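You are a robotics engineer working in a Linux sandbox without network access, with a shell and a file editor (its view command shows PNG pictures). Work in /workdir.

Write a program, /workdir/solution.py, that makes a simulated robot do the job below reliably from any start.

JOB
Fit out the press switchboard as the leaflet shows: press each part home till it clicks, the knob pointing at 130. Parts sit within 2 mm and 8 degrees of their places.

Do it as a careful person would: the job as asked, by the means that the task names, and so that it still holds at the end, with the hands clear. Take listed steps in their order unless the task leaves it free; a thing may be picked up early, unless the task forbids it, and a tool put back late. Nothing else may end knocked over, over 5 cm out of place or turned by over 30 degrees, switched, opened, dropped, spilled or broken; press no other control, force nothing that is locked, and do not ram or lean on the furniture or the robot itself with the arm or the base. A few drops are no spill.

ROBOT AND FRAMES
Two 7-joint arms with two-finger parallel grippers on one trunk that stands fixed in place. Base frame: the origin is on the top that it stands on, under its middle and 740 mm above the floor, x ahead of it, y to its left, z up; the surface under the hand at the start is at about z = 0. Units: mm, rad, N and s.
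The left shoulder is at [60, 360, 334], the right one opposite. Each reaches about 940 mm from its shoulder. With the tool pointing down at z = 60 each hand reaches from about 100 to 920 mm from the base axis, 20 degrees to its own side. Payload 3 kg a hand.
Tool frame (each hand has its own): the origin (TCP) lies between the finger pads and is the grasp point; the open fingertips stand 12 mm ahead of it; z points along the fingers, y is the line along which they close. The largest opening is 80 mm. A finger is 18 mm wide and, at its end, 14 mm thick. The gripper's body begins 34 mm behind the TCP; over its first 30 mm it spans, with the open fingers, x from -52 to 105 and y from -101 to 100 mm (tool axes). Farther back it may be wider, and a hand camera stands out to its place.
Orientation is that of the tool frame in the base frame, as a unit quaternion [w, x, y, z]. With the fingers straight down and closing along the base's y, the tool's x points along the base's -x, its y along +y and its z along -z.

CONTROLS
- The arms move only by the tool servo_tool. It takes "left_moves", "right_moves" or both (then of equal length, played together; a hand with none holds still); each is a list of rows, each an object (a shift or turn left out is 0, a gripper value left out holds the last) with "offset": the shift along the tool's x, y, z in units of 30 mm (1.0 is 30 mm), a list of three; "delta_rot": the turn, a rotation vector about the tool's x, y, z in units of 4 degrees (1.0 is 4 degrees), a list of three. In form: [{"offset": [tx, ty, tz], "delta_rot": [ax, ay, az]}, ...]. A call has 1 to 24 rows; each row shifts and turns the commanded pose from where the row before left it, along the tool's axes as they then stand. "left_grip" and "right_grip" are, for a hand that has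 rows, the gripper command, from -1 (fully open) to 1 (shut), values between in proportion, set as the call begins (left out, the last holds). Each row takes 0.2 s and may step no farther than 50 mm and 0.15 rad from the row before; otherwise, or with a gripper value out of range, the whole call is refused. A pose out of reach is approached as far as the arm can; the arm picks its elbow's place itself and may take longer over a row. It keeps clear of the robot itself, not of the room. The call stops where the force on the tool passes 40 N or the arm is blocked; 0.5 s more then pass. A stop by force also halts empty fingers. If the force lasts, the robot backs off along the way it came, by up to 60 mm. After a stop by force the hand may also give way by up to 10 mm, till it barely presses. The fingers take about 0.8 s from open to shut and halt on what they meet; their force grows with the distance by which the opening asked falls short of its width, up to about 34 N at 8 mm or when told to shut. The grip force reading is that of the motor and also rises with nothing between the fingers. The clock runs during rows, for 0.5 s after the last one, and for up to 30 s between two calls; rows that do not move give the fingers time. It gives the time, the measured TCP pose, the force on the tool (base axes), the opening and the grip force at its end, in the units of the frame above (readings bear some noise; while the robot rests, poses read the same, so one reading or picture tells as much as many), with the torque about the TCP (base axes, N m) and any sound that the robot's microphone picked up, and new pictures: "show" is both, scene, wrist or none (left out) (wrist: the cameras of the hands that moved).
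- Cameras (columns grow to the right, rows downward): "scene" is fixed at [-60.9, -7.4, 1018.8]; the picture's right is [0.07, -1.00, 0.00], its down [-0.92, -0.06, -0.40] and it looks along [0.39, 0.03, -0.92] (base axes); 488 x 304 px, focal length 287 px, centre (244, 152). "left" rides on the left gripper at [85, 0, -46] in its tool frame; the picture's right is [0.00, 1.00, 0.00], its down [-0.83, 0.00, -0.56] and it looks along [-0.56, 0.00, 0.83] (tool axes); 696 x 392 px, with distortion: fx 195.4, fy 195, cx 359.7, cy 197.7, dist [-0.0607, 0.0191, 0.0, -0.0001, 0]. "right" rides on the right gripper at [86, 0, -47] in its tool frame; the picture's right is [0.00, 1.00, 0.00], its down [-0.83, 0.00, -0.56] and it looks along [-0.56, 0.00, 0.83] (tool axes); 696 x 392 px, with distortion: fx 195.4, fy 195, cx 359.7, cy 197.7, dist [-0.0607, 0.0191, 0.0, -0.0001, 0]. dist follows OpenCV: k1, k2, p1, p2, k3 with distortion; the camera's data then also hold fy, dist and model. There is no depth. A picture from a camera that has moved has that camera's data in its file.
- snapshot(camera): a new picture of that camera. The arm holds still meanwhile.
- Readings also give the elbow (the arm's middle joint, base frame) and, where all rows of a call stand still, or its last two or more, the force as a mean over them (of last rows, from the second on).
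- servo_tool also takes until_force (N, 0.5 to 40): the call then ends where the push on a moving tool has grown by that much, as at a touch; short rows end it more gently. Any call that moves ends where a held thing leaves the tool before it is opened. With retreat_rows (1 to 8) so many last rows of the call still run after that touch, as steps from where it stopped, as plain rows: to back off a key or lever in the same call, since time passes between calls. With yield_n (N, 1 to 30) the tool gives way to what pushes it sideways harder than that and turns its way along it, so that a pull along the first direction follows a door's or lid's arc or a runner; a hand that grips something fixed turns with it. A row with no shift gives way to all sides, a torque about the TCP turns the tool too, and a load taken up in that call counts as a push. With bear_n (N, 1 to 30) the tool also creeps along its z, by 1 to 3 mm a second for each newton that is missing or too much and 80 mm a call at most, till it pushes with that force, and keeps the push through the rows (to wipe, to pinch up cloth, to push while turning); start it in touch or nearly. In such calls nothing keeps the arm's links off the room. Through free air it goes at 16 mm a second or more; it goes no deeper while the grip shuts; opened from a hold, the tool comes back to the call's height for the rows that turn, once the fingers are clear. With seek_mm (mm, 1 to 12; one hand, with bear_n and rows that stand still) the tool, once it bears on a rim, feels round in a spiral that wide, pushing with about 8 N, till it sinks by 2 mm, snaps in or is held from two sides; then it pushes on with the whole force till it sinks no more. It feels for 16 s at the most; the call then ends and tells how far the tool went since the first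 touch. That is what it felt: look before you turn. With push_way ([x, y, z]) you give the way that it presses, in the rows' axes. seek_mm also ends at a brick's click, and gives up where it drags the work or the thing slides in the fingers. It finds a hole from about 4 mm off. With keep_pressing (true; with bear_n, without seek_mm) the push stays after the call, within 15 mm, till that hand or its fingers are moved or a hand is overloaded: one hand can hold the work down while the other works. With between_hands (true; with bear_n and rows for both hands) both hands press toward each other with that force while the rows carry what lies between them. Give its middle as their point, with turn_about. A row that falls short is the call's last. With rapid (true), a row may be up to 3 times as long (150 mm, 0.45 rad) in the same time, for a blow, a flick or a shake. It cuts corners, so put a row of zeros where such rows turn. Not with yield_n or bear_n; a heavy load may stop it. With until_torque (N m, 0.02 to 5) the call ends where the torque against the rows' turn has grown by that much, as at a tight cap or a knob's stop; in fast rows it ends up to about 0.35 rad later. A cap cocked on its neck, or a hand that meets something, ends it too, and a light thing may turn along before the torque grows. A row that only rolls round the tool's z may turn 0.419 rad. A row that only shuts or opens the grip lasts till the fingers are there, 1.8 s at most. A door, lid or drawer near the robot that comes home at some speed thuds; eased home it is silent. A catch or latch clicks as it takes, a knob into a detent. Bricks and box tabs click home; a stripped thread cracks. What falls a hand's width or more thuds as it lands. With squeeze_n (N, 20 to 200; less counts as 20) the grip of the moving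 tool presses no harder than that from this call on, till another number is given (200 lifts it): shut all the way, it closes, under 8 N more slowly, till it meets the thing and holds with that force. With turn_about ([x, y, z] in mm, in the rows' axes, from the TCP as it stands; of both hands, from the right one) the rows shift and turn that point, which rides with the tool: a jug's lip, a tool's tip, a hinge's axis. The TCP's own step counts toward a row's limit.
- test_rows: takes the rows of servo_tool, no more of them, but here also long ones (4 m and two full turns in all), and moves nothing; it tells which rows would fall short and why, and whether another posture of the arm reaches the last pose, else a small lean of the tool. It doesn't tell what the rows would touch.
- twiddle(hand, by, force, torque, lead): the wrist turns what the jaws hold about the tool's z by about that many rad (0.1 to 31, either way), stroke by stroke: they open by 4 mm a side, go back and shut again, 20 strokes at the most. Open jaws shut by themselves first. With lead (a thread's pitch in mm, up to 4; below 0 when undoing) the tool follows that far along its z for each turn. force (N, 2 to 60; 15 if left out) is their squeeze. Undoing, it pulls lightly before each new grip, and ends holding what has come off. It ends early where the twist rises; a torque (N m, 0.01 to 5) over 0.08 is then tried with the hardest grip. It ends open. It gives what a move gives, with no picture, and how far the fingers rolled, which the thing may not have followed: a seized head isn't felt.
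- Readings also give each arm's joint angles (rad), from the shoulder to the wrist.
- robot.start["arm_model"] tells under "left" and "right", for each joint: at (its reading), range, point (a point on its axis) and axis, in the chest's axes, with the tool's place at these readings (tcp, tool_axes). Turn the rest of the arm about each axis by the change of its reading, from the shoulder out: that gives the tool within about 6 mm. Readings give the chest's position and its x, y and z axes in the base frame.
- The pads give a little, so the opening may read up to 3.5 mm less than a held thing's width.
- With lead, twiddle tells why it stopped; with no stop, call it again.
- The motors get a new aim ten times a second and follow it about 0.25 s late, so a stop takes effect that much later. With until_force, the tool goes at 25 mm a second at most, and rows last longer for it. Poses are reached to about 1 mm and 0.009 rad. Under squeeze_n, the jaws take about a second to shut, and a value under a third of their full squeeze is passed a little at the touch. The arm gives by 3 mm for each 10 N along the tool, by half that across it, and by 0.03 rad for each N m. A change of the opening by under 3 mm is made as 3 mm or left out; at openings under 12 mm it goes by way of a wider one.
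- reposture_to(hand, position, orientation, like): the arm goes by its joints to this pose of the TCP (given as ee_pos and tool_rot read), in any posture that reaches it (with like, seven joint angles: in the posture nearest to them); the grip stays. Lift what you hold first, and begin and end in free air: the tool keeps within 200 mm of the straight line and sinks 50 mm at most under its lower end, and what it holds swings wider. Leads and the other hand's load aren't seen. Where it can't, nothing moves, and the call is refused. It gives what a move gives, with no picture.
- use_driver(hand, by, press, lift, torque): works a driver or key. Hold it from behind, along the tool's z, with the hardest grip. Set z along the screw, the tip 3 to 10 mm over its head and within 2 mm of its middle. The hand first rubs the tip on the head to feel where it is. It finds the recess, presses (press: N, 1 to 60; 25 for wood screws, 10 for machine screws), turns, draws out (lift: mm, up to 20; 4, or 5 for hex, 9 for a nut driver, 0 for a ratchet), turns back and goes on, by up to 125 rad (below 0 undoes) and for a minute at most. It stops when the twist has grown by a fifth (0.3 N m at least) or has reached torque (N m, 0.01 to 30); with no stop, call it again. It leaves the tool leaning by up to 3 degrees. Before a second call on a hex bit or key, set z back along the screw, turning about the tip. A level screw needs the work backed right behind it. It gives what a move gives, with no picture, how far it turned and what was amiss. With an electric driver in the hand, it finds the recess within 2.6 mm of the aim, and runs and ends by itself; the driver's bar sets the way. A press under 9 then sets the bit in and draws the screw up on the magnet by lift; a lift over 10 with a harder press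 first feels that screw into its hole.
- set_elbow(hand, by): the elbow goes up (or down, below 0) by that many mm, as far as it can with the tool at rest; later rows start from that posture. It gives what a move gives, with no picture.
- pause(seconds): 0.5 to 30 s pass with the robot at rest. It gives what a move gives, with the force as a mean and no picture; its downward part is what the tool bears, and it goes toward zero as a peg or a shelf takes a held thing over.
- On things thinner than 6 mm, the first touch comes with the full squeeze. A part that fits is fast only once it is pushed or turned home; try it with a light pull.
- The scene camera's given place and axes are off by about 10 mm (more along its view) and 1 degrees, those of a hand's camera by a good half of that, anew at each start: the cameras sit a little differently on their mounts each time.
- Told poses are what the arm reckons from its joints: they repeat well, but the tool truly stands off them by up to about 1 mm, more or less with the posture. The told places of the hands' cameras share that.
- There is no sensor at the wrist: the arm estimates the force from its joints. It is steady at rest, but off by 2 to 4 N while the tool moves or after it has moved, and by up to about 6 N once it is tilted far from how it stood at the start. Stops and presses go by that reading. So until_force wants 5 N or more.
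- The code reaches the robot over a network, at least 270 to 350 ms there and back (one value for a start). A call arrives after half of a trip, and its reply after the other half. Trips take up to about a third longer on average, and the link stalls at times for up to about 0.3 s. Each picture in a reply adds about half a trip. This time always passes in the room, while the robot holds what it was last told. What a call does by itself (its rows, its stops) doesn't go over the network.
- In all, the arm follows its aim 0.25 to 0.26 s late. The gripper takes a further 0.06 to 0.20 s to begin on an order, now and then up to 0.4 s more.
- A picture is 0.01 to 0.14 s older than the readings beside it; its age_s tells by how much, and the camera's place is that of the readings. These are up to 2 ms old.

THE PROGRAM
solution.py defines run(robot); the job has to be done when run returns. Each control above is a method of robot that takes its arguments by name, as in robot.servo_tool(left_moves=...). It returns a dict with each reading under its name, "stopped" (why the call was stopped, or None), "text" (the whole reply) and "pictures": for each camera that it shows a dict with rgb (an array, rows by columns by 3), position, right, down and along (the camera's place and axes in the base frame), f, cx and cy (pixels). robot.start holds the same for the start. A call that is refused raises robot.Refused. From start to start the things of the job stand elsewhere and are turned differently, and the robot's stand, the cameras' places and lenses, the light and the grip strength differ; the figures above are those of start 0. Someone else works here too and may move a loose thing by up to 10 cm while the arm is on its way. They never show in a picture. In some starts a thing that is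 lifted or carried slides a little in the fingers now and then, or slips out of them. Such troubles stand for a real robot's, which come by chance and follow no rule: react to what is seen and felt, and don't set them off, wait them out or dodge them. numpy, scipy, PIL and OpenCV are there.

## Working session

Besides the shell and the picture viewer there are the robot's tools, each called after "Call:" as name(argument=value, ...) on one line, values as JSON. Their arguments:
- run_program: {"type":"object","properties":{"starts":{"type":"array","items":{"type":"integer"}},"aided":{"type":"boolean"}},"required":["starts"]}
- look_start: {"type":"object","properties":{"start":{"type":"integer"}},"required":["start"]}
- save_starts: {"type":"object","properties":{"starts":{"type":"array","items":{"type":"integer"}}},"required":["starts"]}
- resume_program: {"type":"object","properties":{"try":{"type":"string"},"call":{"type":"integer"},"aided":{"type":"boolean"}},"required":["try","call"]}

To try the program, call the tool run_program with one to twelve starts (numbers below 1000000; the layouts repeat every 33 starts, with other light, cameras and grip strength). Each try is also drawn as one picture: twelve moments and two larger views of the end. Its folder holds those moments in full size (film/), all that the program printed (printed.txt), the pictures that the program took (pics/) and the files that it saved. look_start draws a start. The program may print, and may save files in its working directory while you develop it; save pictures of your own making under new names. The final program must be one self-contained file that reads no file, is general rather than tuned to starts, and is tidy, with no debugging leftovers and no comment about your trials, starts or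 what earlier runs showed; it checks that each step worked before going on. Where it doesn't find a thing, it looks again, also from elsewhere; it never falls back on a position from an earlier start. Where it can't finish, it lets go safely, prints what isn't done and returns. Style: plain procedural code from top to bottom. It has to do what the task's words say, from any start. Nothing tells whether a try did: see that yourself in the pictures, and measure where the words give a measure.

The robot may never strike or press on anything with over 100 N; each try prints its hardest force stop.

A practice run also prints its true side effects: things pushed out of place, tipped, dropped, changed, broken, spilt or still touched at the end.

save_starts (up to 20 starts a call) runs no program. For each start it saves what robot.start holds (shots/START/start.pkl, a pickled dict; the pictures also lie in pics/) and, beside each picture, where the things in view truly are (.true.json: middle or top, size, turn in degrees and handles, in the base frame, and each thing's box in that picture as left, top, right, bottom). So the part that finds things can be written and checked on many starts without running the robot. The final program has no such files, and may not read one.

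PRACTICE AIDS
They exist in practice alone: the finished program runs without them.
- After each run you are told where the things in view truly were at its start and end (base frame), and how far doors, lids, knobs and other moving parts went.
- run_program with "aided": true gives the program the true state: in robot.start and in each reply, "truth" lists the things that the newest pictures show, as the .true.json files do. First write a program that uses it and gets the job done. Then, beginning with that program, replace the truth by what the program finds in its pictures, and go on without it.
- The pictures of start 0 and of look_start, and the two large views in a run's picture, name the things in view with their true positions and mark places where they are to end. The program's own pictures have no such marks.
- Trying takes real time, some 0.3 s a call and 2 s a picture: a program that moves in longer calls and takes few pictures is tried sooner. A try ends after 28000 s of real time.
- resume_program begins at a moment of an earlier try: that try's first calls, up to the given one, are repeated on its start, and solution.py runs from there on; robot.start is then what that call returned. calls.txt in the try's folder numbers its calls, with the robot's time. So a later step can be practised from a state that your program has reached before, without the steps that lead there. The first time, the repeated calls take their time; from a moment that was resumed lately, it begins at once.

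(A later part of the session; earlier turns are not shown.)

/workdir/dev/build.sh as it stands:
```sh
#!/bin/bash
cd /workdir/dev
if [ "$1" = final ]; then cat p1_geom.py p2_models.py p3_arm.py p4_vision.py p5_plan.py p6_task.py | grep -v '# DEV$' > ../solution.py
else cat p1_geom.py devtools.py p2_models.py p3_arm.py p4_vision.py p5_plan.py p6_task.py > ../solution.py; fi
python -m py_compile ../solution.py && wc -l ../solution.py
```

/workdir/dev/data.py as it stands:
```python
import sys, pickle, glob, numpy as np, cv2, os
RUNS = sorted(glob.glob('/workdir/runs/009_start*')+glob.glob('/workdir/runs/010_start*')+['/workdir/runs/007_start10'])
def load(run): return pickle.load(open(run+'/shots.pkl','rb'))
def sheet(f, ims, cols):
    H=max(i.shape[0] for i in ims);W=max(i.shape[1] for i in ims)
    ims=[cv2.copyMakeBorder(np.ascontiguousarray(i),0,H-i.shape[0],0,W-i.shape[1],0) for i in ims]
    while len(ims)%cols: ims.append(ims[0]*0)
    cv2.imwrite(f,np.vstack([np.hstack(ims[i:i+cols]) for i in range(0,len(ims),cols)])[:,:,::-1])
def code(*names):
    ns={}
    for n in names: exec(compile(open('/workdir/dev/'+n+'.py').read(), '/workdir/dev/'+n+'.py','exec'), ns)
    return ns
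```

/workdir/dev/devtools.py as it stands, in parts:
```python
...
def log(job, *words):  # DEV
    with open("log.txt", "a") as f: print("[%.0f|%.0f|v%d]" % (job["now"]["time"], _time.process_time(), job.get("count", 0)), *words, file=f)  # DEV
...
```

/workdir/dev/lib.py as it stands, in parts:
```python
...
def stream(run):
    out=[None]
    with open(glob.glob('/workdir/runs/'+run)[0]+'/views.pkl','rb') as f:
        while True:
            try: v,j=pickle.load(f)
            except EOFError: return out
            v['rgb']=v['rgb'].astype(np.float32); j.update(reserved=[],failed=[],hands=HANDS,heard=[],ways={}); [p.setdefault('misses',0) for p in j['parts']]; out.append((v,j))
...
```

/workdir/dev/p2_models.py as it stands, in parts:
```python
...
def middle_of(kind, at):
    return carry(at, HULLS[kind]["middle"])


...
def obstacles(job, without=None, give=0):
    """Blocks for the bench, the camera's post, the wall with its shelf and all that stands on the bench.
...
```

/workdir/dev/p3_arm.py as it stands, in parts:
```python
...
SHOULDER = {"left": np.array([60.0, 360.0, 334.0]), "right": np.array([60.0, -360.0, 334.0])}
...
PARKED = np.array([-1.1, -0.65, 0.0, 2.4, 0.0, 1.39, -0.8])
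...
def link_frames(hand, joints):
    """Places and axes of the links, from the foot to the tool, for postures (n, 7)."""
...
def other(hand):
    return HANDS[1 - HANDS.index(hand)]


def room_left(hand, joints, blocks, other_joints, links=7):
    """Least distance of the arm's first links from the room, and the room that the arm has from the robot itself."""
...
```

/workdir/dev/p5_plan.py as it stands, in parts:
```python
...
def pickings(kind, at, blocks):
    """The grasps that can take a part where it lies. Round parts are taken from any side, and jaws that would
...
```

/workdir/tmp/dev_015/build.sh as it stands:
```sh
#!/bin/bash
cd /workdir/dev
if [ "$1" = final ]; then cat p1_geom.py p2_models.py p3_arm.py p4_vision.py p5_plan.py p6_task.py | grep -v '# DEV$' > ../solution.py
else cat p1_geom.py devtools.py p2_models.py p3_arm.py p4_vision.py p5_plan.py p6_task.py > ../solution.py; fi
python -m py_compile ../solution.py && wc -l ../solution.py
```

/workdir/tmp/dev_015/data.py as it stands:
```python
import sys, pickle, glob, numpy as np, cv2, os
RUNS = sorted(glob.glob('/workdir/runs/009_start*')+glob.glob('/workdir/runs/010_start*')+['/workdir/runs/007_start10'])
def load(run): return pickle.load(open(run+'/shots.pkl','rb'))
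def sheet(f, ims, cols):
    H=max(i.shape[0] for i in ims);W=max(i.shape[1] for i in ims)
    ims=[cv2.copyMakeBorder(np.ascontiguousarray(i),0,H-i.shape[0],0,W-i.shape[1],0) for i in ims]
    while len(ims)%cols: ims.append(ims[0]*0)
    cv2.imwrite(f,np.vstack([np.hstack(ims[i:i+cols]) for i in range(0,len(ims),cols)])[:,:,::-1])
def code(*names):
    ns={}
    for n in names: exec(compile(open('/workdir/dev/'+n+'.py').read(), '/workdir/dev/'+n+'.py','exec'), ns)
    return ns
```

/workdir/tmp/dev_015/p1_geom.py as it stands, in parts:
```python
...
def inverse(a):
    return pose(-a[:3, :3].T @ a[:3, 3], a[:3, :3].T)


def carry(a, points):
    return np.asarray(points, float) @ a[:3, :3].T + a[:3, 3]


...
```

```bash
cd /workdir; export OMP_NUM_THREADS=1; cat > tmp/ref2.py <<'EOF'
import sys; sys.path.insert(0,'/workdir/dev')
from lib import *
np.set_printoptions(precision=1)
seen=set(); out=[]
for f in sorted(glob.glob('/workdir/runs/03[012]_*/log.txt')):
    L=open(f).read().splitlines()
    for k,l in enumerate(L):
        m=re.search(r'refused (\w+) (\[.*?\]) (\[.*?\]) (.*)',l)
        if m:
            h,a,b=m.group(1),np.array(eval(m.group(2))),np.array(eval(m.group(3)))
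            key=(h,*np.round(b*2))
            if key in seen: continue
            seen.add(key)
            q=np.linspace(a,b,12); fr=link_frames(h,q); w=fr[4][0]; t=fr[-1][0]
            do=np.linalg.norm(w-SHOULDER[other(h)],axis=1); ds=np.linalg.norm(w-SHOULDER[h],axis=1); tr=np.linalg.norm(w[:,:2],axis=1)
            rr=room_left(h,q,[],PARKED)[1]
            nx=L[k+1] if k+1<len(L) else ''
            out.append('%s%s %s w %s t %s oth %.0f own %.0f tr %.0f rob %.0f/%.0f/%.0f %s'%(f.split('/')[-2][9:],h[0],b,w[-1].round().astype(int),t[-1].round().astype(int),do.min(),ds.min(),tr.min(),rr[0],rr.min(),rr[-1],('FAIL '+('body' if 'body' in nx else nx.split('glide failed')[1][:12])) if 'glide failed' in nx else ''))
print('\n'.join(' '.join(o.split()) for o in out))
EOF
python tmp/ref2.py
```

```text
34l [-1.7 0.8 1.7 2.9 -1.2 1.1 0.1] w [324 356 334] t [344 311 114] oth 623 own 264 tr 390 rob 160/73/73
34l [-1.7 0.9 1.6 2.9 -1.4 1.1 -0.4] w [327 362 332] t [364 318 114] oth 607 own 267 tr 382 rob 144/76/76
36l [-0.3 -0.1 0.8 2.5 -0.1 0.4 -1.5] w [388 200 414] t [528 149 246] oth 654 own 260 tr 436 rob 25/25/199
36l [ 0.9 -0.6 -1.4 2.9 -1.2 0.7 1.4] w [283 467 320] t [363 421 115] oth 856 own 247 tr 546 rob 90/57/57
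36l [-2.3 0.3 1.8 2.7 0.7 1. -0.3] w [339 490 351] t [394 369 169] oth 895 own 309 tr 596 rob 88/69/69
36l [-2.1 0.3 1.8 2.8 0.7 0.9 -0.8] w [345 458 347] t [405 333 170] oth 867 own 302 tr 574 rob 77/61/61
36l [-2. 0.4 1.8 2.8 0.8 0.8 -1.3] w [346 422 342] t [408 292 169] oth 833 own 293 tr 546 rob 66/50/50
36l [-1.8 0.6 1.7 2.8 0.8 0.6 -1.8] w [342 380 337] t [407 244 170] oth 792 own 283 tr 511 rob 53/41/41
37l [-1.8 1.2 1.8 3. -1.2 1.5 0.9] w [289 344 365] t [282 298 145] oth 653 own 231 tr 407 rob 92/45/45
37l [-1.9 1.1 1.6 3. -1.2 1.2 -1.9] w [291 400 322] t [297 315 114] oth 707 own 234 tr 453 rob 139/44/44
37l [-1.1 1.2 1.2 3. -0.6 0.7 1.4] w [255 265 229] t [149 103 115] oth 663 own 241 tr 368 rob 49/49/51
37l [-0.6 0.7 1.6 2.8 -1.3 0.5 1.6] w [211 129 310] t [154 15 125] oth 512 own 277 tr 247 rob 130/52/52
37l [ 1.1 -0.8 -1.7 3. -2.3 0.4 1.2] w [273 450 279] t [372 332 115] oth 839 own 238 tr 526 rob 235/24/24
37r [-1.2 -0.2 2.1 2.4 -2.5 0.2 -3. ] w [326 -34 383] t [405 40 186] oth 477 own 401 tr 328 rob 154/133/133
37r [-1.1 -0.4 2.3 2.4 -2.2 0.4 -3.4] w [225 14 319] t [310 86 124] oth 383 own 395 tr 226 rob 142/31/31
39l [-0.3 -0. 0.8 2.5 -1.6 0.1 -0.9] w [413 201 412] t [520 95 245] oth 667 own 267 tr 459 rob 22/22/227
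42l [ 0.3 0.1 0.5 2.2 -1.4 0.5 -1.6] w [386 39 477] t [524 -70 337] oth 534 own 409 tr 387 rob 193/192/192
42l [-0.6 0.9 1.6 2.9 -1.3 1.1 0.1] w [180 118 323] t [147 80 104] oth 476 own 270 tr 215 rob 190/20/20
42l [-1.4 1. 1.2 2.9 -1.7 0.1 1.5] w [299 342 232] t [331 132 157] oth 716 own 260 tr 450 rob 62/61/70
42l [-1.8 1.7 1.1 3. -1.4 0.7 1.2] w [274 346 247] t [309 131 192] oth 716 own 231 tr 441 rob 62/43/43 FAIL left None [
42l [-1.5 1.3 1.3 2.9 -1. 0.3 1.2] w [299 324 268] t [354 114 209] oth 727 own 251 tr 440 rob 91/59/59 FAIL left None [
42l [-1.6 1.4 1.3 2.9 -1.2 0.4 1.5] w [313 336 252] t [368 123 206] oth 740 own 267 tr 456 rob 86/75/75 FAIL left None [
42l [-1.6 1.5 1.2 2.9 -1.2 0.5 1.5] w [313 345 249] t [372 132 209] oth 741 own 267 tr 457 rob 86/75/75 FAIL left None [
44l [-0.9 1.1 1.6 3. -1.2 1.9 0.7] w [214 181 314] t [203 287 116] oth 562 own 238 tr 280 rob 115/21/22
44l [ 2.5 -0.4 -1.9 2.5 1. 0.5 -1.4] w [382 143 349] t [415 10 171] oth 525 own 389 tr 387 rob 181/128/128
44l [-2.5 1.4 1.5 3. -1.1 1.7 0.4] w [234 510 310] t [206 403 114] oth 874 own 231 tr 561 rob 84/26/26 FAIL left None [
44l [ 0.7 -1.4 -1.6 3. -1.1 1.7 0.4] w [234 510 310] t [206 404 114] oth 888 own 231 tr 561 rob 201/26/26
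45l [-0.7 0.8 1.7 2.9 -1.1 0.8 -0.3] w [201 141 327] t [149 61 124] oth 501 own 260 tr 242 rob 47/47/51
45l [-0.7 0.8 1.7 2.9 -1.2 0.9 -3.3] w [182 126 335] t [145 59 124] oth 501 own 264 tr 222 rob 138/27/27
46l [ 1.2 -0.6 -1. 3. -1.3 0.9 1.7] w [282 301 357] t [350 296 142] oth 698 own 231 tr 413 rob 115/53/53
47l [-1.6 1.3 1.6 3. -1.1 1.2 -0.6] w [288 324 317] t [243 198 136] oth 628 own 231 tr 385 rob 92/40/40
47l [ 0.2 -0.2 0.1 2.9 1.4 0.2 1.1] w [306 276 340] t [413 291 142] oth 527 own 260 tr 255 rob 41/41/50
48r [ 1.6 -0.5 -1.2 2.8 -2.5 -0.4 -2.5] w [ 335 -253 381] t [232 -98 255] oth 674 own 299 tr 420 rob 110/60/60
48r [ 0.9 0.2 -1.3 2.7 -2.6 -0.5 -3.2] w [ 348 -468 310] t [ 270 -385 117] oth 677 own 296 tr 422 rob 57/54/56
50l [-1.5 0.9 1.6 2.8 -1.3 0.9 -1.9] w [335 310 322] t [356 227 114] oth 662 own 280 tr 415 rob 111/88/88
50l [-1.3 1.1 1.6 2.9 -1.3 1.1 -1.7] w [314 260 338] t [315 172 131] oth 670 own 273 tr 408 rob 91/82/82 FAIL left None [
50l [-1.2 1.1 1.7 2.9 -1.3 1.2 -1.6] w [305 240 347] t [298 153 140] oth 648 own 273 tr 388 rob 91/83/83 FAIL left None [
50l [-1.1 1. 1.7 3. -1.3 1.8 0. ] w [241 216 328] t [253 289 116] oth 479 own 231 tr 288 rob 93/38/38
50r [-0.2 -0. 0.2 2.6 -1.8 -0.1 -2. ] w [ 410 -381 370] t [ 501 -286 188] oth 820 own 299 tr 560 rob 34/34/132
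50r [-0.1 0.1 0.8 2.4 -0.7 0.5 -1.4] w [ 374 -109 375] t [460 -29 184] oth 566 own 349 tr 389 rob 132/132/162
51l [-1. 0.7 1.8 3. -1.7 0.7 1.4] w [204 167 337] t [203 52 144] oth 489 own 241 tr 257 rob 62/53/53
51l [-1.7 0.8 1.6 2.9 -1.3 0.8 -2.9] w [307 359 318] t [348 274 114] oth 629 own 247 tr 393 rob 149/56/56
52l [ 0.9 -0.3 -1.6 2.9 -1.4 0.1 1.4] w [252 521 292] t [381 466 116] oth 902 own 254 tr 579 rob 236/63/63
52l [-0.8 0.5 1.9 2.9 -1.7 1.3 -0.8] w [180 118 342] t [311 91 161] oth 457 own 270 tr 216 rob 36/21/21
52l [-0.4 0.4 1.5 3. -2. 1.5 -0.3] w [148 156 282] t [310 143 127] oth 491 own 228 tr 213 rob 18/18/20 FAIL body
52l [-1.1 0.2 2.3 3. -1.8 1.2 -0.4] w [159 144 322] t [311 124 158] oth 503 own 238 tr 213 rob 18/18/19 FAIL body
52l [-1.2 0.1 2.3 2.9 -1.7 1.1 -0.5] w [168 131 314] t [314 118 143] oth 503 own 254 tr 213 rob 18/18/18
52l [-1.1 0.2 2.2 3. -1.8 1.2 -0.4] w [160 145 320] t [312 126 156] oth 504 own 238 tr 213 rob 18/18/21 FAIL body
52l [-0.3 -0.6 1.7 3. -2.2 0.6 0.3] w [146 152 281] t [309 140 127] oth 503 own 231 tr 211 rob 52/16/16 FAIL left None [
52l [-0.2 -0.7 1.4 3. -2.3 0.4 0.3] w [155 150 321] t [316 135 165] oth 492 own 231 tr 194 rob -1/-1/16 FAIL left None [
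52l [-0.2 -0.4 1.3 2.9 -1.9 0.7 -0.2] w [196 123 334] t [355 97 177] oth 493 own 273 tr 231 rob 48/36/36
52l [-0.1 -0.6 1.2 2.9 -1.9 0.5 -0.2] w [186 140 354] t [343 111 196] oth 497 own 254 tr 233 rob 39/38/38 FAIL left None [
52l [-0.1 -0.9 1.3 2.9 -2.2 0.2 0.1] w [169 140 365] t [328 127 207] oth 492 own 247 tr 219 rob 28/24/25
52l [-0.4 -0.6 1.4 2.9 -2. 0.6 0.2] w [226 159 336] t [400 170 195] oth 494 own 257 tr 185 rob -10/-10/69 FAIL left None [
52l [-0.3 0.1 1.5 3. -1.9 1.2 -0.2] w [150 149 284] t [310 143 126] oth 495 own 234 tr 211 rob 36/16/16 FAIL left None [
52l [-0.8 0.5 1.8 2.9 -2. 1.4 -0.5] w [195 134 329] t [361 96 183] oth 497 own 264 tr 236 rob 57/41/41
55r [-1.7 -0.3 0.7 2.5 -1.2 0.6 -0.2] w [ 296 -644 482] t [ 343 -813 341] oth 1042 own 398 tr 708 rob 133/130/139
57l [ 2. -0.6 -1.5 2.7 2. -0.3 -0. ] w [349 201 362] t [389 196 141] oth 631 own 244 tr 402 rob 44/44/61
57l [ 2.2 -0.6 -1.6 2.6 1.9 -0.4 -0.4] w [362 169 360] t [409 160 140] oth 610 own 273 tr 359 rob 56/56/83
57l [ 2.3 -0.7 -1.6 2.5 1.9 -0.4 -0.8] w [364 139 361] t [417 125 143] oth 586 own 305 tr 361 rob 87/81/98
57l [ 2.4 -0.5 -1.6 2.6 1.8 -0.2 -1.5] w [319 117 354] t [389 88 142] oth 543 own 337 tr 338 rob 118/75/76
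58r [ 1.7 0. -1.4 2.7 2. -0.2 0.2] w [ 372 -250 345] t [ 443 -356 160] oth 685 own 270 tr 418 rob 16/16/108
58r [ 1.8 0.5 -1.5 2.8 1.5 0.4 -1.1] w [ 329 -278 302] t [ 424 -361 116] oth 677 own 283 tr 429 rob 110/90/90
59l [-0.8 0.1 0.8 2.5 2.8 -0.5 -2.2] w [433 362 358] t [363 407 149] oth 734 own 286 tr 467 rob 32/32/123 FAIL left None [
59l [ 0.5 0. -0.4 2.8 2.7 -0.3 -1.6] w [365 351 318] t [303 423 114] oth 716 own 231 tr 431 rob -8/-8/64
60l [-0.8 0.9 1.8 2.9 -1.1 1.6 0.7] w [206 141 355] t [213 181 133] oth 513 own 264 tr 249 rob 115/53/53
60l [-1. 1. 1.8 3. -1.3 1.2 1.7] w [216 189 342] t [200 140 123] oth 485 own 231 tr 284 rob 89/43/43
60l [-1.8 1.1 1.7 2.8 -1.3 1.1 -1.4] w [336 378 348] t [382 306 140] oth 781 own 277 tr 505 rob 105/86/86
60l [-1.9 1.2 1.6 2.9 -1.4 1.2 -1.1] w [318 394 335] t [367 324 127] oth 777 own 260 tr 493 rob 79/70/70
60r [ 0.6 0.1 0.4 2.6 -2.7 0.6 -3.4] w [235 -62 314] t [310 41 128] oth 457 own 346 tr 243 rob 176/48/48
61r [ 1.1 0.2 -1.8 2.7 2.5 -0.2 -2.8] w [ 315 -545 344] t [ 236 -632 153] oth 940 own 315 tr 629 rob 123/67/67
64l [ 0.7 1.2 0.9 1.1 -0.6 1.4 1.8] w [ 320 -278 348] t [ 270 -345 139] oth 273 own 677 tr 424 rob 42/11/11
64l [-1.3 1. 2. 2.9 -1.4 0.4 -2.4] w [268 220 404] t [273 19 305] oth 620 own 260 tr 347 rob 94/80/80 FAIL left None [
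64r [ 0.3 0.3 0.7 2.4 -0.3 0.6 -0.8] w [288 -13 341] t [314 71 133] oth 437 own 415 tr 288 rob 276/93/93 FAIL right stopp
```

```bash
cd /workdir; export OMP_NUM_THREADS=1; cat tmp/v.py; cat tmp/v2.py; cat dev/lib.py; awk -F'[[|]' '$2>1060' runs/032_start62/log.txt | cut -c1-200
```

```text
"""v.py RUN views... : montage of views (cropped around the picture centre with optional @half)"""
import sys; sys.path.insert(0,'/workdir/dev')
from lib import *
ims=[]
for a in sys.argv[1:]:
    if '_' in a: S=stream(a); name=a; continue
    v=S[int(a)][0]; ims.append(pic(v,name[-7:]+' v'+a))
n=3 if len(ims)>4 else 2
while len(ims)%n: ims.append(ims[0]*0)
im=np.vstack([np.hstack(ims[i:i+n]) for i in range(0,len(ims),n)])
cv2.imwrite('tmp/a.png',cv2.resize(im,None,fx=1800/im.shape[1],fy=1800/im.shape[1],interpolation=cv2.INTER_CUBIC)[...,::-1])
"""v2.py RUN x,y,z views... : crops round a board-relative place"""
import sys; sys.path.insert(0,'/workdir/dev')
from lib import *
ims=[]
for a in sys.argv[1:]:
    if '_' in a: S=stream(a); name=a; continue
    if ',' in a: P=np.array(a.strip('@').split(','),float); continue
    v,job=S[int(a)]; c=project(v,camera_of(job,v),carry(job['board'],P))
    im=cv2.resize(cv2.getRectSubPix(pic(v),(150,130),(float(c[0]),float(c[1]))),None,fx=3,fy=3,interpolation=cv2.INTER_CUBIC)
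    cv2.putText(im,name[-7:]+' v'+a,(3,16),0,.55,(255,255,0),1); ims.append(im)
while len(ims)%4: ims.append(ims[0]*0)
cv2.imwrite('tmp/a.png',np.vstack([np.hstack(ims[i:i+4]) for i in range(0,len(ims),4)])[...,::-1])
import sys; sys.path.insert(0,'/workdir/dev')
from data import *
import time,re
globals().update(NS:=code('p1_geom','devtools','p2_models','p3_arm','p4_vision','p5_plan','p6_task'))
np.set_printoptions(precision=2,suppress=True,linewidth=170)
NS['log']=lambda job,*w: print(*w)
def stream(run):
    out=[None]
    with open(glob.glob('/workdir/runs/'+run)[0]+'/views.pkl','rb') as f:
        while True:
            try: v,j=pickle.load(f)
            except EOFError: return out
            v['rgb']=v['rgb'].astype(np.float32); j.update(reserved=[],failed=[],hands=HANDS,heard=[],ways={}); [p.setdefault('misses',0) for p in j['parts']]; out.append((v,j))
def pic(v,text=''):
    im=(255*(v['rgb']/255)**0.8).astype(np.uint8); cv2.putText(im,text,(3,16),0,.55,(255,255,0),1); return im
def overlay(job,view,shapes,frame,others,half=None,sc=2,reach=2,at=None,text=''):
    cam=camera_of(job,view); e=outline(view,cam,shapes,frame,others,2.5)
    im=(255*(view['rgb']/255)**0.75).astype(np.uint8); o=np.zeros(2)
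    if half:
        c=np.round(project(view,cam,frame[:3,3] if at is None else at)); o=c-half
        im=cv2.getRectSubPix(im,(2*half+1,2*half+1),(float(c[0]),float(c[1])))
    im=cv2.resize(im,None,fx=sc,fy=sc,interpolation=cv2.INTER_CUBIC)
    if len(e['points']):
        off,cl=find_edges(view,e,reach)
        for p,a,b in zip(e['pixels'],off,cl):
            q=np.round((p-o+.5)*sc-.5).astype(int)
            cv2.circle(im,(int(q[0]),int(q[1])),1,(0,255,255) if abs(a)<0.7 and b>.25 else (255,0,255),-1)
    cv2.putText(im,text,(2,12),0,0.42,(255,255,0),1)
    return im
[1061|98|v85]   laid [0.3 0.3 0.7] [-0.1  0.2  0.1] None
[1080|99|v88] measured cover left 0.60 (array([  -0.5, -200.7,   23. ]), array([ 0.,  0., -1.]), [236, 236, 84, 84, 43, 43, 34, 34])
[1080|100|v88] plans cover ['left w59 cost 0.6 b4>b4 az-1']
[1090|100|v89]   still cover 0.61 84 [-0.2 -0.  -0. ] [-0.   0.   0.1]
[1096|100|v89]   at pick [-0.7  0.  -0.2] [-0.2  0.  -0.3] None [-1.9, 1.3, 0.3]
[1098|100|v89]   gripped 0.0 59.0 [-1.5, -0.6, 0.6]
[1120|101|v92] measured cover left 0.58 (array([  22.1, -253.2,   23. ]), array([ 0., -0., -1.]), [232, 232, -9, -9, -33, -33, -161, -161])
[1120|102|v92] plans cover ['left w59 cost 0.6 c0>b0 az-21']
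[1128|102|v93]   still cover 0.61 86 [0.3 0.3 0. ] [0.  0.  0.2]
[1134|102|v93]   at pick [-0.1 -0.4  0.1] [-0.1 -0.   0.1] None [-1.4, 0.9, 2.0]
[1137|102|v93]   gripped 58.4 59.0 [-1.4, 0.9, 2.1]
[1138|102|v93]   lifted [-0.4 -0.3 14. ] [-0.1 -0.   0.1] None [-0.7, 1.0, -0.7]
[1140|103|v93]   carry True [[367.0, -128.0, 174.0], [348.0, -86.0, 174.0], [331.0, -48.0, 174.0], [314.0, -12.0, 114.0]]
[1146|103|v94]   in hand 0.53 82 
[1146|103|v94]   board 0.43 [1.  0.2 0.1] [ 0.1 -0.   0. ] far 0.43 [1.4 0.2 0.1] [ 0.1 -0.   0. ] 
[1149|103|v94]   at lead [ 0.1  0.1 -0.2] [ 0.   0.1 -0.1] None
[1155|103|v94]     heard snap feel_in seat_part
[1155|103|v94]   pushed [-0.3  0.9  0.5] [-0.1 -0.3  0.7] ['snap'] stopped in row 10 (left hand): it sank and bears again, or is held from two sides; the commanded pose is now the measured one  left t
```

```bash
cd /workdir; export OMP_NUM_THREADS=1; grep -n "board \|pushed\|touched" runs/032_start62/log.txt | cut -c1-150; python tmp/v.py 032_start62 83 84 85 94
```

```text
27:[247|26|v39]   board 0.51 [ 0.4 -0.3 -0.1] [-0.1  0.   0.2] far 0.51 [ 0.5 -0.4 -0. ] [-0.1  0.   0.2] 
29:[259|26|v39]   pushed [-0.1 -1.   4.4] [ 0.4 -0.3 -0.9] [] stopped in row 10 (left hand): it sank and bears again, or is held from two sides; the c
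30:[271|27|v39]   touched [-0.3  0.2  4.1] [ 0.   0.  -0.1] [] stopped in row 11 (left hand): the force on the tool changed by as much as was asked; t
52:[358|34|v45]   board 0.54 [ 0.  -0.1  0.3] [-0.  -0.   0.1] far 0.54 [ 0.  -0.2  0.2] [-0.  -0.   0.1] 
54:[368|34|v45]   pushed [ 0.1 -0.3  3.3] [-0.8 -0.7  0. ] [] stopped in row 10 (left hand): it sank and bears again, or is held from two sides; the c
55:[392|34|v45]   touched [-0.5  0.5  2.9] [-0.2 -0.  -0.2] [] stopped in row 13 (right hand): the force on the tool changed by as much as was asked; 
71:[466|49|v51]   board 0.51 [ 1.8  0.1 -0.1] [ 0.  -0.  -0.2] far 0.51 [ 2.5  0.1 -0.1] [-0.  -0.  -0.2] 
73:[475|49|v51]   pushed [-2.  -0.6  2.7] [-0.5 -1.6  0.1] [] stopped in row 10 (right hand): it sank and bears again, or is held from two sides; the 
74:[489|49|v51]   touched [0.1 0.3 4.2] [ 0.2 -0.1  0.1] [] stopped in row 12 (right hand): the force on the tool changed by as much as was asked; the
84:[532|54|v53]   board 0.40 [ 1.6 -0.7  0.3] [-0.   0.  -0.1] far 0.41 [ 2.2 -1.   0.2] [-0.   0.  -0.1] 
86:[545|54|v53]   pushed [ 2.1 -0.9  4. ] [ 1.3  1.3 -0.1] [] stopped in row 10 (left hand): it sank and bears again, or is held from two sides; the c
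87:[558|54|v53]   touched [-0.  -0.2  4.3] [-0.1  0.   0.1] [] stopped in row 9 (left hand): the force on the tool changed by as much as was asked; th
112:[677|68|v66]   board 0.43 [ 1.  -0.5  0.4] [ 0.   0.  -0.2] far 0.43 [ 1.3 -0.7  0.3] [ 0.   0.  -0.2] 
114:[686|68|v66]   pushed [-1.  -0.1  3.8] [-0.5  0.1  0.2] [] stopped in row 10 (left hand): it sank and bears again, or is held from two sides; the 
115:[697|68|v66]   touched [ 0.8 -0.4  4.7] [ 0.1  0.  -0.1] [] stopped in row 10 (left hand): the force on the tool changed by as much as was asked; 
126:[741|71|v68]   board 0.30 [ 0.2 -0.1  0.3] [-0.  -0.   0.1] far 0.34 [ 1.9 -0.5  0.1] [-0.  -0.  -0.1] 
128:[749|71|v68]   pushed [ 2.5 -1.3  1.7] [ 0.3 -0.2 -0.2] [] stopped in row 10 (right hand): it sank and bears again, or is held from two sides; the
129:[764|71|v68]   touched [0.3 0.3 1.2] [-0.  -0.2 -0.1] [] stopped in row 13 (right hand): the force on the tool changed by as much as was asked; th
150:[861|80|v74]   board 0.17 [ 0.7 -0.6  0.2] [-0.  -0.  -0.4] far 0.38 [ 1.4 -1.1  0.3] [-0.  -0.  -0.2] MOVED
153:[869|80|v74]   pushed [1.1 0.9 1.8] [ 0.1 -0.   0.2] ['snap'] stopped in row 10 (left hand): it sank and bears again, or is held from two sides; t
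161:[906|85|v76]   board 0.51 [ 0.6  0.4 -0.1] [ 0. -0. -0.] far 0.51 [ 0.8  0.5 -0.1] [ 0.  -0.1 -0. ] 
164:[916|85|v77]   pushed [ 1.1 -1.   0.6] [0.3 0.1 0. ] [] stopped in row 10 (left hand): it sank and bears again, or is held from two sides; the com
166:[937|85|v78]   touched [0.3 0.4 0.3] [ 0.3 -0.  -0. ] [] stopped in row 13 (right hand): the force on the tool changed by as much as was asked; th
184:[1028|94|v84]   board 0.42 [0.9 0.4 0.2] [ 0.1 -0.  -0.1] far 0.42 [1.2 0.5 0.1] [ 0.1 -0.  -0.1] 
186:[1036|94|v84]   pushed [ 5.3  7.  14.5] [ 0.1 -0.2 -0.7] [] stopped in row 10 (left hand): the force on the tool passed its limit at 40 N (the rea
188:[1038|95|v85]   board 0.43 [0.9 0.4 0. ] [ 0.1 -0.  -0. ] far 0.44 [1.2 0.5 0. ] [ 0.1 -0.1 -0. ] 
190:[1047|95|v85]   pushed [ 0.   5.1 14.2] [-1.  -0.5  0.1] [] stopped in row 10 (left hand): it sank and bears again, or is held from two sides; the
207:[1146|103|v94]   board 0.43 [1.  0.2 0.1] [ 0.1 -0.   0. ] far 0.43 [1.4 0.2 0.1] [ 0.1 -0.   0. ] 
210:[1155|103|v94]   pushed [-0.3  0.9  0.5] [-0.1 -0.3  0.7] ['snap'] stopped in row 10 (left hand): it sank and bears again, or is held from two sid
```

View /workdir/tmp/a.png

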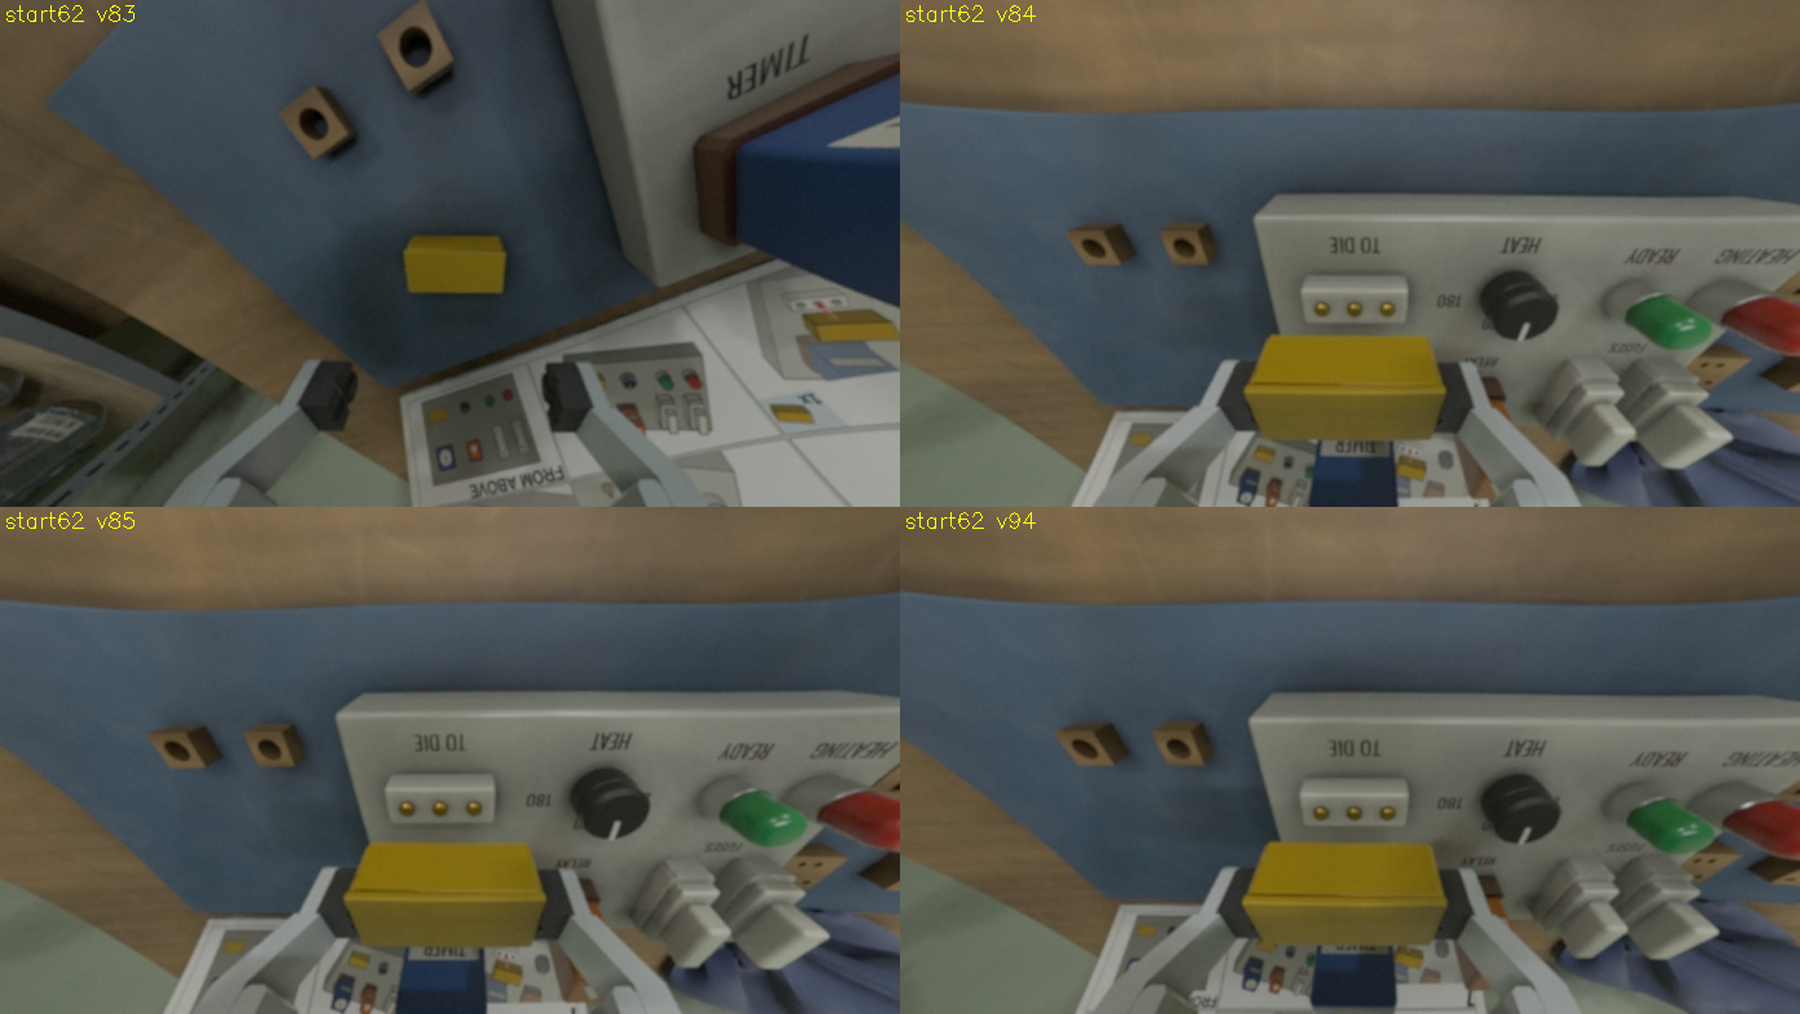

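```bash
cd /workdir; export OMP_NUM_THREADS=1; cat > tmp/st.py <<'EOF'
import re,glob,sys,numpy as np,collections
np.set_printoptions(precision=1,suppress=True,linewidth=170)
D=collections.defaultdict(list)
vec=lambda s:np.array(s.split(),float)
for f in sorted(sum([glob.glob('/workdir/runs/%s_*/log.txt'%r) for r in sys.argv[1:]],[])):
    kind=None
    for l in open(f):
        m=re.search(r'plans (\w+( lamp)?)',l)
        if m: kind=m.group(1).split()[-1]
        m=re.search(r'pushed \[(.*?)\] \[(.*?)\] (\[.*?\]) (.*)',l)
        if m:
            D[kind].append((f.split('/')[-2],vec(m.group(1)),'snap' in m.group(3),'left hand' in m.group(4),m.group(4)[30:90]))
for k,v in D.items():
    ok=[x for x in v if x[1][2]<6 or x[2]]
    print(k,len(v),'ok',len(ok),'snap',sum(x[2] for x in v))
    for left in (True,False):
        a=np.array([x[1] for x in ok if x[3]==left]); print('   ','L' if left else 'R',len(a),a.mean(0),a.std(0),np.abs(a).max(0))
    for x in v:
        if not(x[1][2]<6 or x[2]): print('     miss',x[0],x[1],x[4])
EOF
python tmp/st.py 030 031 032; grep -c "pressed" runs/03[012]_*/log.txt | awk -F: '{s+=$2} END {print s}'; grep "pressed" runs/03[012]_*/log.txt | grep -v snap | cut -c1-200;  grep "touched" runs/03[012]_*/log.txt | grep -v "changed by" | cut -c1-200
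```

```text
fuse 68 ok 64 snap 2
    L 35 [-0.3  0.3  3.4] [0.9 1.  1.3] [2.  2.9 5.9]
    R 29 [0.1 1.6 2.9] [1.  1.3 1.1] [2.5 5.4 4.9]
     miss 030_start37 [-0.7 -2.1  9.4]  it sank and bears again, or is held from two sides; the com
     miss 030_start37 [-1.5 -2.1  8.9]  it sank and bears again, or is held from two sides; the com
     miss 030_start40 [0.7 1.7 6. ] : it sank and bears again, or is held from two sides; the co
     miss 032_start63 [-1.5  0.1 10.6]  2.588, -1.244, 1.452, -3.328] / right_elbow: [241.0, -413.0
relay 32 ok 32 snap 1
    L 12 [-0.6 -1.   3.8] [1.1 1.  1.1] [2.1 3.4 5.3]
    R 20 [-0.1 -0.9  2.7] [0.9 1.1 1.2] [2.  3.1 5.1]
timer 34 ok 33 snap 0
    L 14 [ 0.3 -0.8  3.7] [1.3 0.7 0.6] [2.1 2.  4.6]
    R 19 [ 0.5 -0.6  3.1] [1.2 1.3 0.8] [2.3 3.4 4.6]
     miss 031_start52 [ 1.2 -0.4  6. ]  it sank and bears again, or is held from two sides; the com
lamp 62 ok 62 snap 35
    L 13 [-0.   0.2  1.9] [0.9 1.3 0.7] [2.  3.4 3.2]
    R 49 [0.2 0.3 0.9] [0.8 1.4 1.2] [2.5 3.9 3.3]
knob 32 ok 31 snap 1
    L 9 [ 0.6 -0.3  0.7] [0.7 0.6 0.3] [1.9 1.  1.2]
    R 22 [ 0.5 -0.2  0.8] [0.6 0.6 0.5] [1.4 1.2 2. ]
     miss 030_start45 [-3.4 -1.5  6.2] : it sank and bears again, or is held from two sides; the co
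cover 36 ok 31 snap 12
    L 14 [-0.9 -0.   0.8] [0.6 0.6 0.9] [2.1 1.2 1.8]
    R 17 [-0.2  0.1  1. ] [0.7 0.7 1.1] [1.5 1.7 4.4]
     miss 030_start33 [ 2.8 -0.2 12.9]  it sank and bears again, or is held from two sides; the com
     miss 032_start60 [-6.4  5.6 13.4] 1] / right_elbow: [-4.1, -253.0, 636.0] / left joints allow 
     miss 032_start62 [ 5.3  7.  14.5]  the force on the tool passed its limit at 40 N (the reading
     miss 032_start62 [ 0.   5.1 14.2]  it sank and bears again, or is held from two sides; the com
     miss 032_start63 [-8.6 -0.1 11.7] : it sank and bears again, or is held from two sides; the co
203
runs/031_start47/log.txt:[624|59|v56]   pressed [-0.5 -0.4  1.1] [ 0.4  0.2 -0. ] [] None [-8.8, 8.9, 30.3]
runs/032_start62/log.txt:[563|54|v53]   pressed [-0.  -0.4  1.2] [0.3 0.2 0.2] [] None [-11.0, 10.0, 30.4]
```

```bash
cd /workdir; export OMP_NUM_THREADS=1; python tmp/v2.py 031_start53 @-89,-178,22 25 26 27 58; cat > tmp/t.py <<'EOF'
import sys; sys.path.insert(0,'/workdir/dev')
from lib import *
S=stream('031_start53'); v,job=S[58]
part=[p for p in job['parts'] if p['kind']=='red lamp'][0]
print(inverse(job['board'])@part['pose'])
for p in job['parts']: print(p['kind'],p['seated'],p['pose'] is not None and carry(inverse(job['board']),middle_of(p['kind'],p['pose'])))
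b=obstacles(job,part)
g=pickings('red lamp',part['pose'],b); print(len(g))
g=pickings('red lamp',part['pose'],[x for x in b if not any(x is y for y in [])][:-2]); print(len(g))
EOF
python tmp/t.py
```

```text
[[  -0.11    0.96   -0.27  -87.94]
 [   0.1    -0.26   -0.96 -174.83]
 [  -0.99   -0.13   -0.07   23.06]
 [   0.      0.      0.      1.  ]]
fuse True [40.   62.   73.53]
fuse True [ 39.94 112.21  73.77]
relay True [45.   -9.55 81.55]
timer True [ 45.31 -92.2   88.9 ]
red lamp False [ -88.89 -178.19   22.82]
green lamp False [-110.99 -314.05   22.79]
knob False [-124.36 -362.02   22.23]
cover False [  53.18 -208.9    23.07]
0
0
```

View /workdir/tmp/a.png

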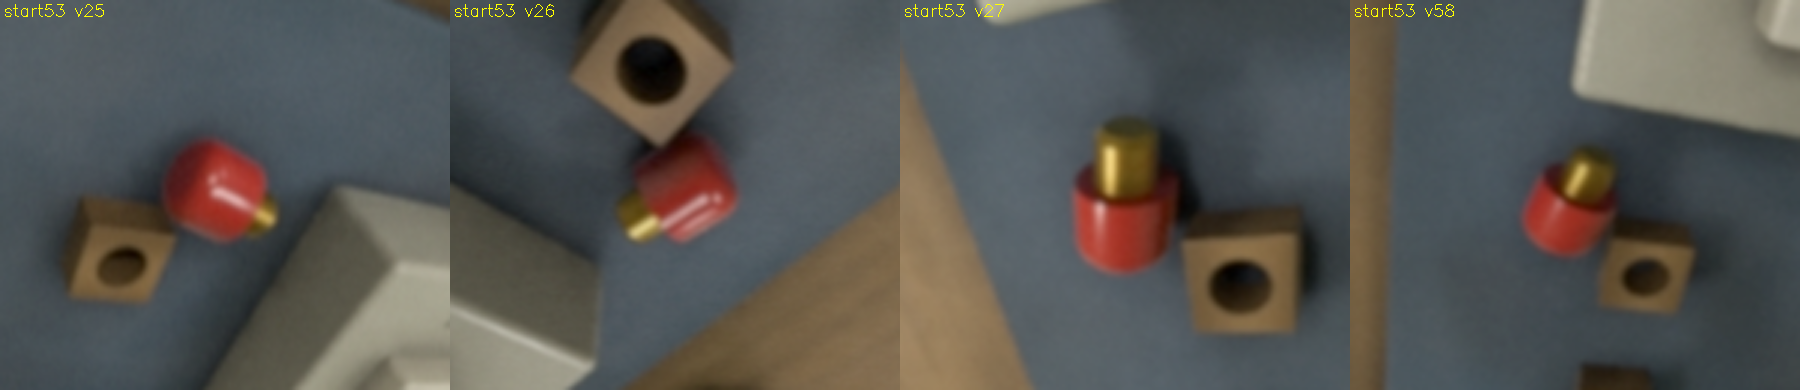

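```bash
cd /workdir; export OMP_NUM_THREADS=1; grep -v "still\|sightings" runs/032_start43/log.txt | sed -n 3,48p | cut -c1-170; 
```

```text
[90|8|v16] measured fuse right 0.53 (array([-161.2,  -66.7,   17.9]), array([ 0., -0.,  1.]), [257, 257])
[106|11|v19] measured fuse right 0.54 (array([ 54. , 200.6,  33.7]), array([ 0., -0., -1.]), [198, 198])
[123|12|v22] measured relay right 0.40 (array([ 78.6, 379. ,  26.4]), array([0., 1., 0.]), [132, 48, 26, 21])
[136|14|v25] measured timer right 0.43 (array([-162.6,   75.4,   26.6]), array([-0.2,  1. , -0.2]), [121, 87, 82, 48, 44, 41, 14, -34])
[150|15|v28] measured red lamp right 0.54 (array([-220.8, -394.1,   10.4]), array([1. , 0. , 0.1]), [132])
[165|16|v31] measured green lamp right 0.43 (array([-103. , -188.1,   22.8]), array([ 1. , -0.1,  0.1]), [86])
[182|18|v35] measured knob right 0.38 (array([ -52.2, -409.8,   10.3]), array([-0.,  0., -1.]), [105, 14, 9, -65, -69, -71, -75, -77, -78])
[197|20|v38] measured cover right 0.52 (array([ -18.2, -262.8,   23. ]), array([ 0., -0., -1.]), [193, 193, 66, 66, 9, 9, 4, 4])
[197|30|v38] plans fuse ['right w14 cost 1.2 b16>b16 az-0', 'right w60 cost 23.4 c12>b52 az90 lay [  40. -333.   29.] [ 0.  -0.9  0.4] THEN none']
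[219|30|v39]   at pick [ 0.2  0.2 -0. ] [-0.1  0.1  0. ] None [0.3, 1.3, 1.9]
[220|30|v39]   gripped 13.3 14.4 [-0.8, 1.3, 2.0]
[222|30|v39]   lifted [-0.1  0.1  0.1] [-0.1  0.1 -0.2] stopped in row 2 (right hand): the force on the tool changed by as much as was asked; the commanded pose now lies 
[238|31|v42] measured fuse right 0.59 (array([ 53.7, 200.4,  34.1]), array([ 0.,  0., -1.]), [191, 191])
[238|38|v42] plans fuse ['right w14 cost 1.3 c12>c12 az-0', 'right w60 cost 23.4 c12>b52 az90 lay [  40. -333.   29.] [ 0.  -0.9  0.4] THEN none']
[255|38|v43]   at pick [ 0.3 -0.4  0.4] [ 0.2  0.1 -0.3] None [-1.0, 0.2, -0.3]
[258|38|v43]   gripped 13.3 14.4 [-2.3, -0.4, -0.1]
[259|38|v43]   lifted [-0.8 -0.1 -0.5] [ 0.2 -0.1  0.2] stopped in row 2 (right hand): the force on the tool changed by as much as was asked; the commanded pose now lies 
[273|40|v46] measured fuse right 0.60 (array([ 53.3, 200.8,  33.7]), array([-0.,  0., -1.]), [221, 221])
[273|46|v46] plans fuse ['right w44 cost 1.4 b12>b12 az-89', 'right w60 cost 23.4 c12>b52 az90 lay [  40. -333.   29.] [ 0.  -0.9  0.4] THEN none']
[290|46|v47]   at pick [0.2 0.1 0.6] [-0.1  0.1 -0.1] None [0.1, 1.1, 2.1]
[293|46|v47]   gripped 43.3 44.0 [1.0, 1.0, 2.2]
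[295|46|v47]   lifted [-0.1 -0.  -0.7] [-0.1  0.1 -0.2] stopped in row 2 (right hand): the force on the tool changed by as much as was asked; the commanded pose now lies 
[312|48|v50] measured fuse right 0.59 (array([ 53.4, 200.6,  34.2]), array([ 0., -0., -1.]), [192, 192])
[312|55|v50] plans fuse ['right w14 cost 1.4 b16>b16 az-0', 'right w60 cost 23.4 c12>b52 az90 lay [  40. -333.   29.] [ 0.  -0.9  0.4] THEN none']
[331|55|v51]   at pick [ 0.2 -0.4 -0.1] [ 0.   0.2 -0.1] None [-1.7, -1.2, 1.2]
[333|55|v51]   gripped 13.3 14.4 [-2.7, -4.4, 1.8]
[334|55|v51]   lifted [-0.1 -0.6  0.1] [-0.   0.1 -0.2] stopped in row 2 (right hand): the force on the tool changed by as much as was asked; the commanded pose now lies 
[350|56|v54] measured fuse right 0.58 (array([ 53.4, 200.8,  33.9]), array([ 0.,  0., -1.]), [202, 202])
[350|64|v54] plans fuse ['right w44 cost 1.6 c11>c12 az-89', 'right w60 cost 23.4 c12>b52 az90 lay [  40. -333.   29.] [ 0.  -0.9  0.4] THEN none']
[374|65|v55]   at pick [ 0.7 -0.4  0.1] [ 0.1 -0.   0.2] None [-0.7, 1.0, 0.9]
[376|65|v55]   gripped 43.3 44.0 [1.5, -3.2, 1.0]
[378|65|v55]   lifted [-0.1 -0.3 -0. ] [ 0.1 -0.2  0.1] stopped in row 2 (right hand): the force on the tool changed by as much as was asked; the commanded pose now lies 
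[390|66|v58] measured fuse right 0.58 (array([ 53.3, 200.8,  33.9]), array([ 0.,  0., -1.]), [204, 204])
[390|74|v58] plans fuse ['right w14 cost 1.8 b36>b36 az-0', 'right w60 cost 23.4 c12>b52 az90 lay [  40. -333.   29.] [ 0.  -0.9  0.4] THEN none']
[411|74|v59]   at pick [ 0.4  0.1 -0.3] [-0.   0.2 -0.2] None [-1.8, -0.8, 0.7]
[413|74|v59]   gripped 13.3 14.4 [-1.7, -0.8, -0.3]
[414|74|v59]   lifted [-0.2 -0.2  0.2] [-0.1  0.1 -0.1] stopped in row 2 (right hand): the force on the tool changed by as much as was asked; the commanded pose now lies 
[435|75|v62] measured fuse right 0.60 (array([ 53.2, 200.6,  34.3]), array([-0., -0., -1.]), [200, 200])
[435|84|v62] plans fuse ['right w44 cost 1.8 b32>b32 az-90', 'right w60 cost 23.4 c12>b52 az90 lay [  40. -333.   29.] [ 0.  -0.9  0.4] THEN none']
[455|84|v63]   at pick [ 0.3 -0.5 -0.1] [-0.1  0.2  0.1] None [-0.1, 1.3, 1.3]
[458|84|v63]   gripped 43.3 44.0 [-1.3, -1.9, 2.2]
[459|84|v63]   lifted [-0.8 -0.2  0. ] [-0.1  0.2  0.1] stopped in row 2 (right hand): the force on the tool changed by as much as was asked; the commanded pose now lies 
[476|85|v66] measured fuse right 0.59 (array([ 53. , 200.7,  34.1]), array([ 0.,  0., -1.]), [191, 191])
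[476|94|v66] plans fuse ['right w14 cost 2.2 c4>c4 az-179', 'right w60 cost 23.4 c12>b52 az90 lay [  40. -333.   29.] [ 0.  -0.9  0.4] THEN none']
[501|94|v67]   at pick [ 0.1 -0.2  0.1] [ 0.1 -0.2 -0.2] None [-0.3, 1.3, 0.3]
[502|94|v67]   gripped 13.3 14.4 [-0.3, 1.3, 0.8]
```

```bash
cd /workdir; export OMP_NUM_THREADS=1; python tmp/v2.py 032_start43 @55,203,28 17 18 19 39 40 41 42 46; cat dev/res.py; cat shots/10/*/*.true.json 2>/dev/null | head -c 600; ls shots/10 shots/10/*
```

```text
"""res.py run view [script]: write a solution.py that goes on from that view (prints the call to resume at)"""
import sys,os,base64,subprocess; sys.path.insert(0,'/workdir/dev')
from lib import *
run,v=sys.argv[1],int(sys.argv[2])
view,job=stream(run)[v]
calls=[l.split()[0] for l in open('/workdir/runs/%s/calls.txt'%run) if 'snapshot' in l]
state={k:job[k] for k in ("board","mount","shift","held","aim","camera to tool","to do","parts")}
state["to do"]=list(state["to do"]); state['count']=v
subprocess.run('/workdir/dev/build.sh',stdout=subprocess.DEVNULL)
body=open(sys.argv[3]).read() if len(sys.argv)>3 else '''
def go(job):
    to_do = job["to do"]
    while to_do and fit_part(job, to_do[0][0]) and len(to_do) > %s:
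        to_do.pop(0)
    print("left:", [kind for kind, _ in to_do])
'''%os.environ.get('KEEP','0')
open('/workdir/solution.py','a').write('''
import base64
%s
def run(robot):
    job = {"robot": robot, "now": robot.start, "heard": [], "failed": [], "hands": HANDS, "reserved": [], "ways": {}}
    job.update(pickle.loads(base64.b64decode(%r)))
    go(job)
'''%(body,base64.b64encode(pickle.dumps(state))))
print(run,'call',calls[v-1])
{"time_s": 0.0, "things": [{"name": "fuse carrier", "centre": [419.0, -269.0, 35.0], "size": [24.0, 60.0, 37.0], "yaw": -154.0, "tilt": 0, "foot_top_z": [16.0, 53.0], "box": [153, 40, 206, 85]}, {"name": "fuse carrier", "centre": [204.0, -537.0, 19.0], "size": [24.0, 60.0, 37.0], "yaw": 162.0, "tilt": 180, "foot_top_z": [0.0, 37.0]}, {"name": "heater relay", "centre": [443.0, -91.0, 27.0], "size": [30.0, 36.0, 53.0], "yaw": 91.0, "tilt": 90, "foot_top_z": [12.0, 42.0], "box": [301, 56, 339, 106]}, {"name": "press timer", "centre": [202.0, -395.0, 29.0], "size": [44.0, 44.0, 67.0], "yaw": -180.shots/10/start.pkl

shots/10:
pics
start.pkl

shots/10/pics:
000_left.json
000_left.png
000_left.true.json
000_right.json
000_right.png
000_right.true.json
000_scene.json
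000_scene.png
000_scene.true.json
```

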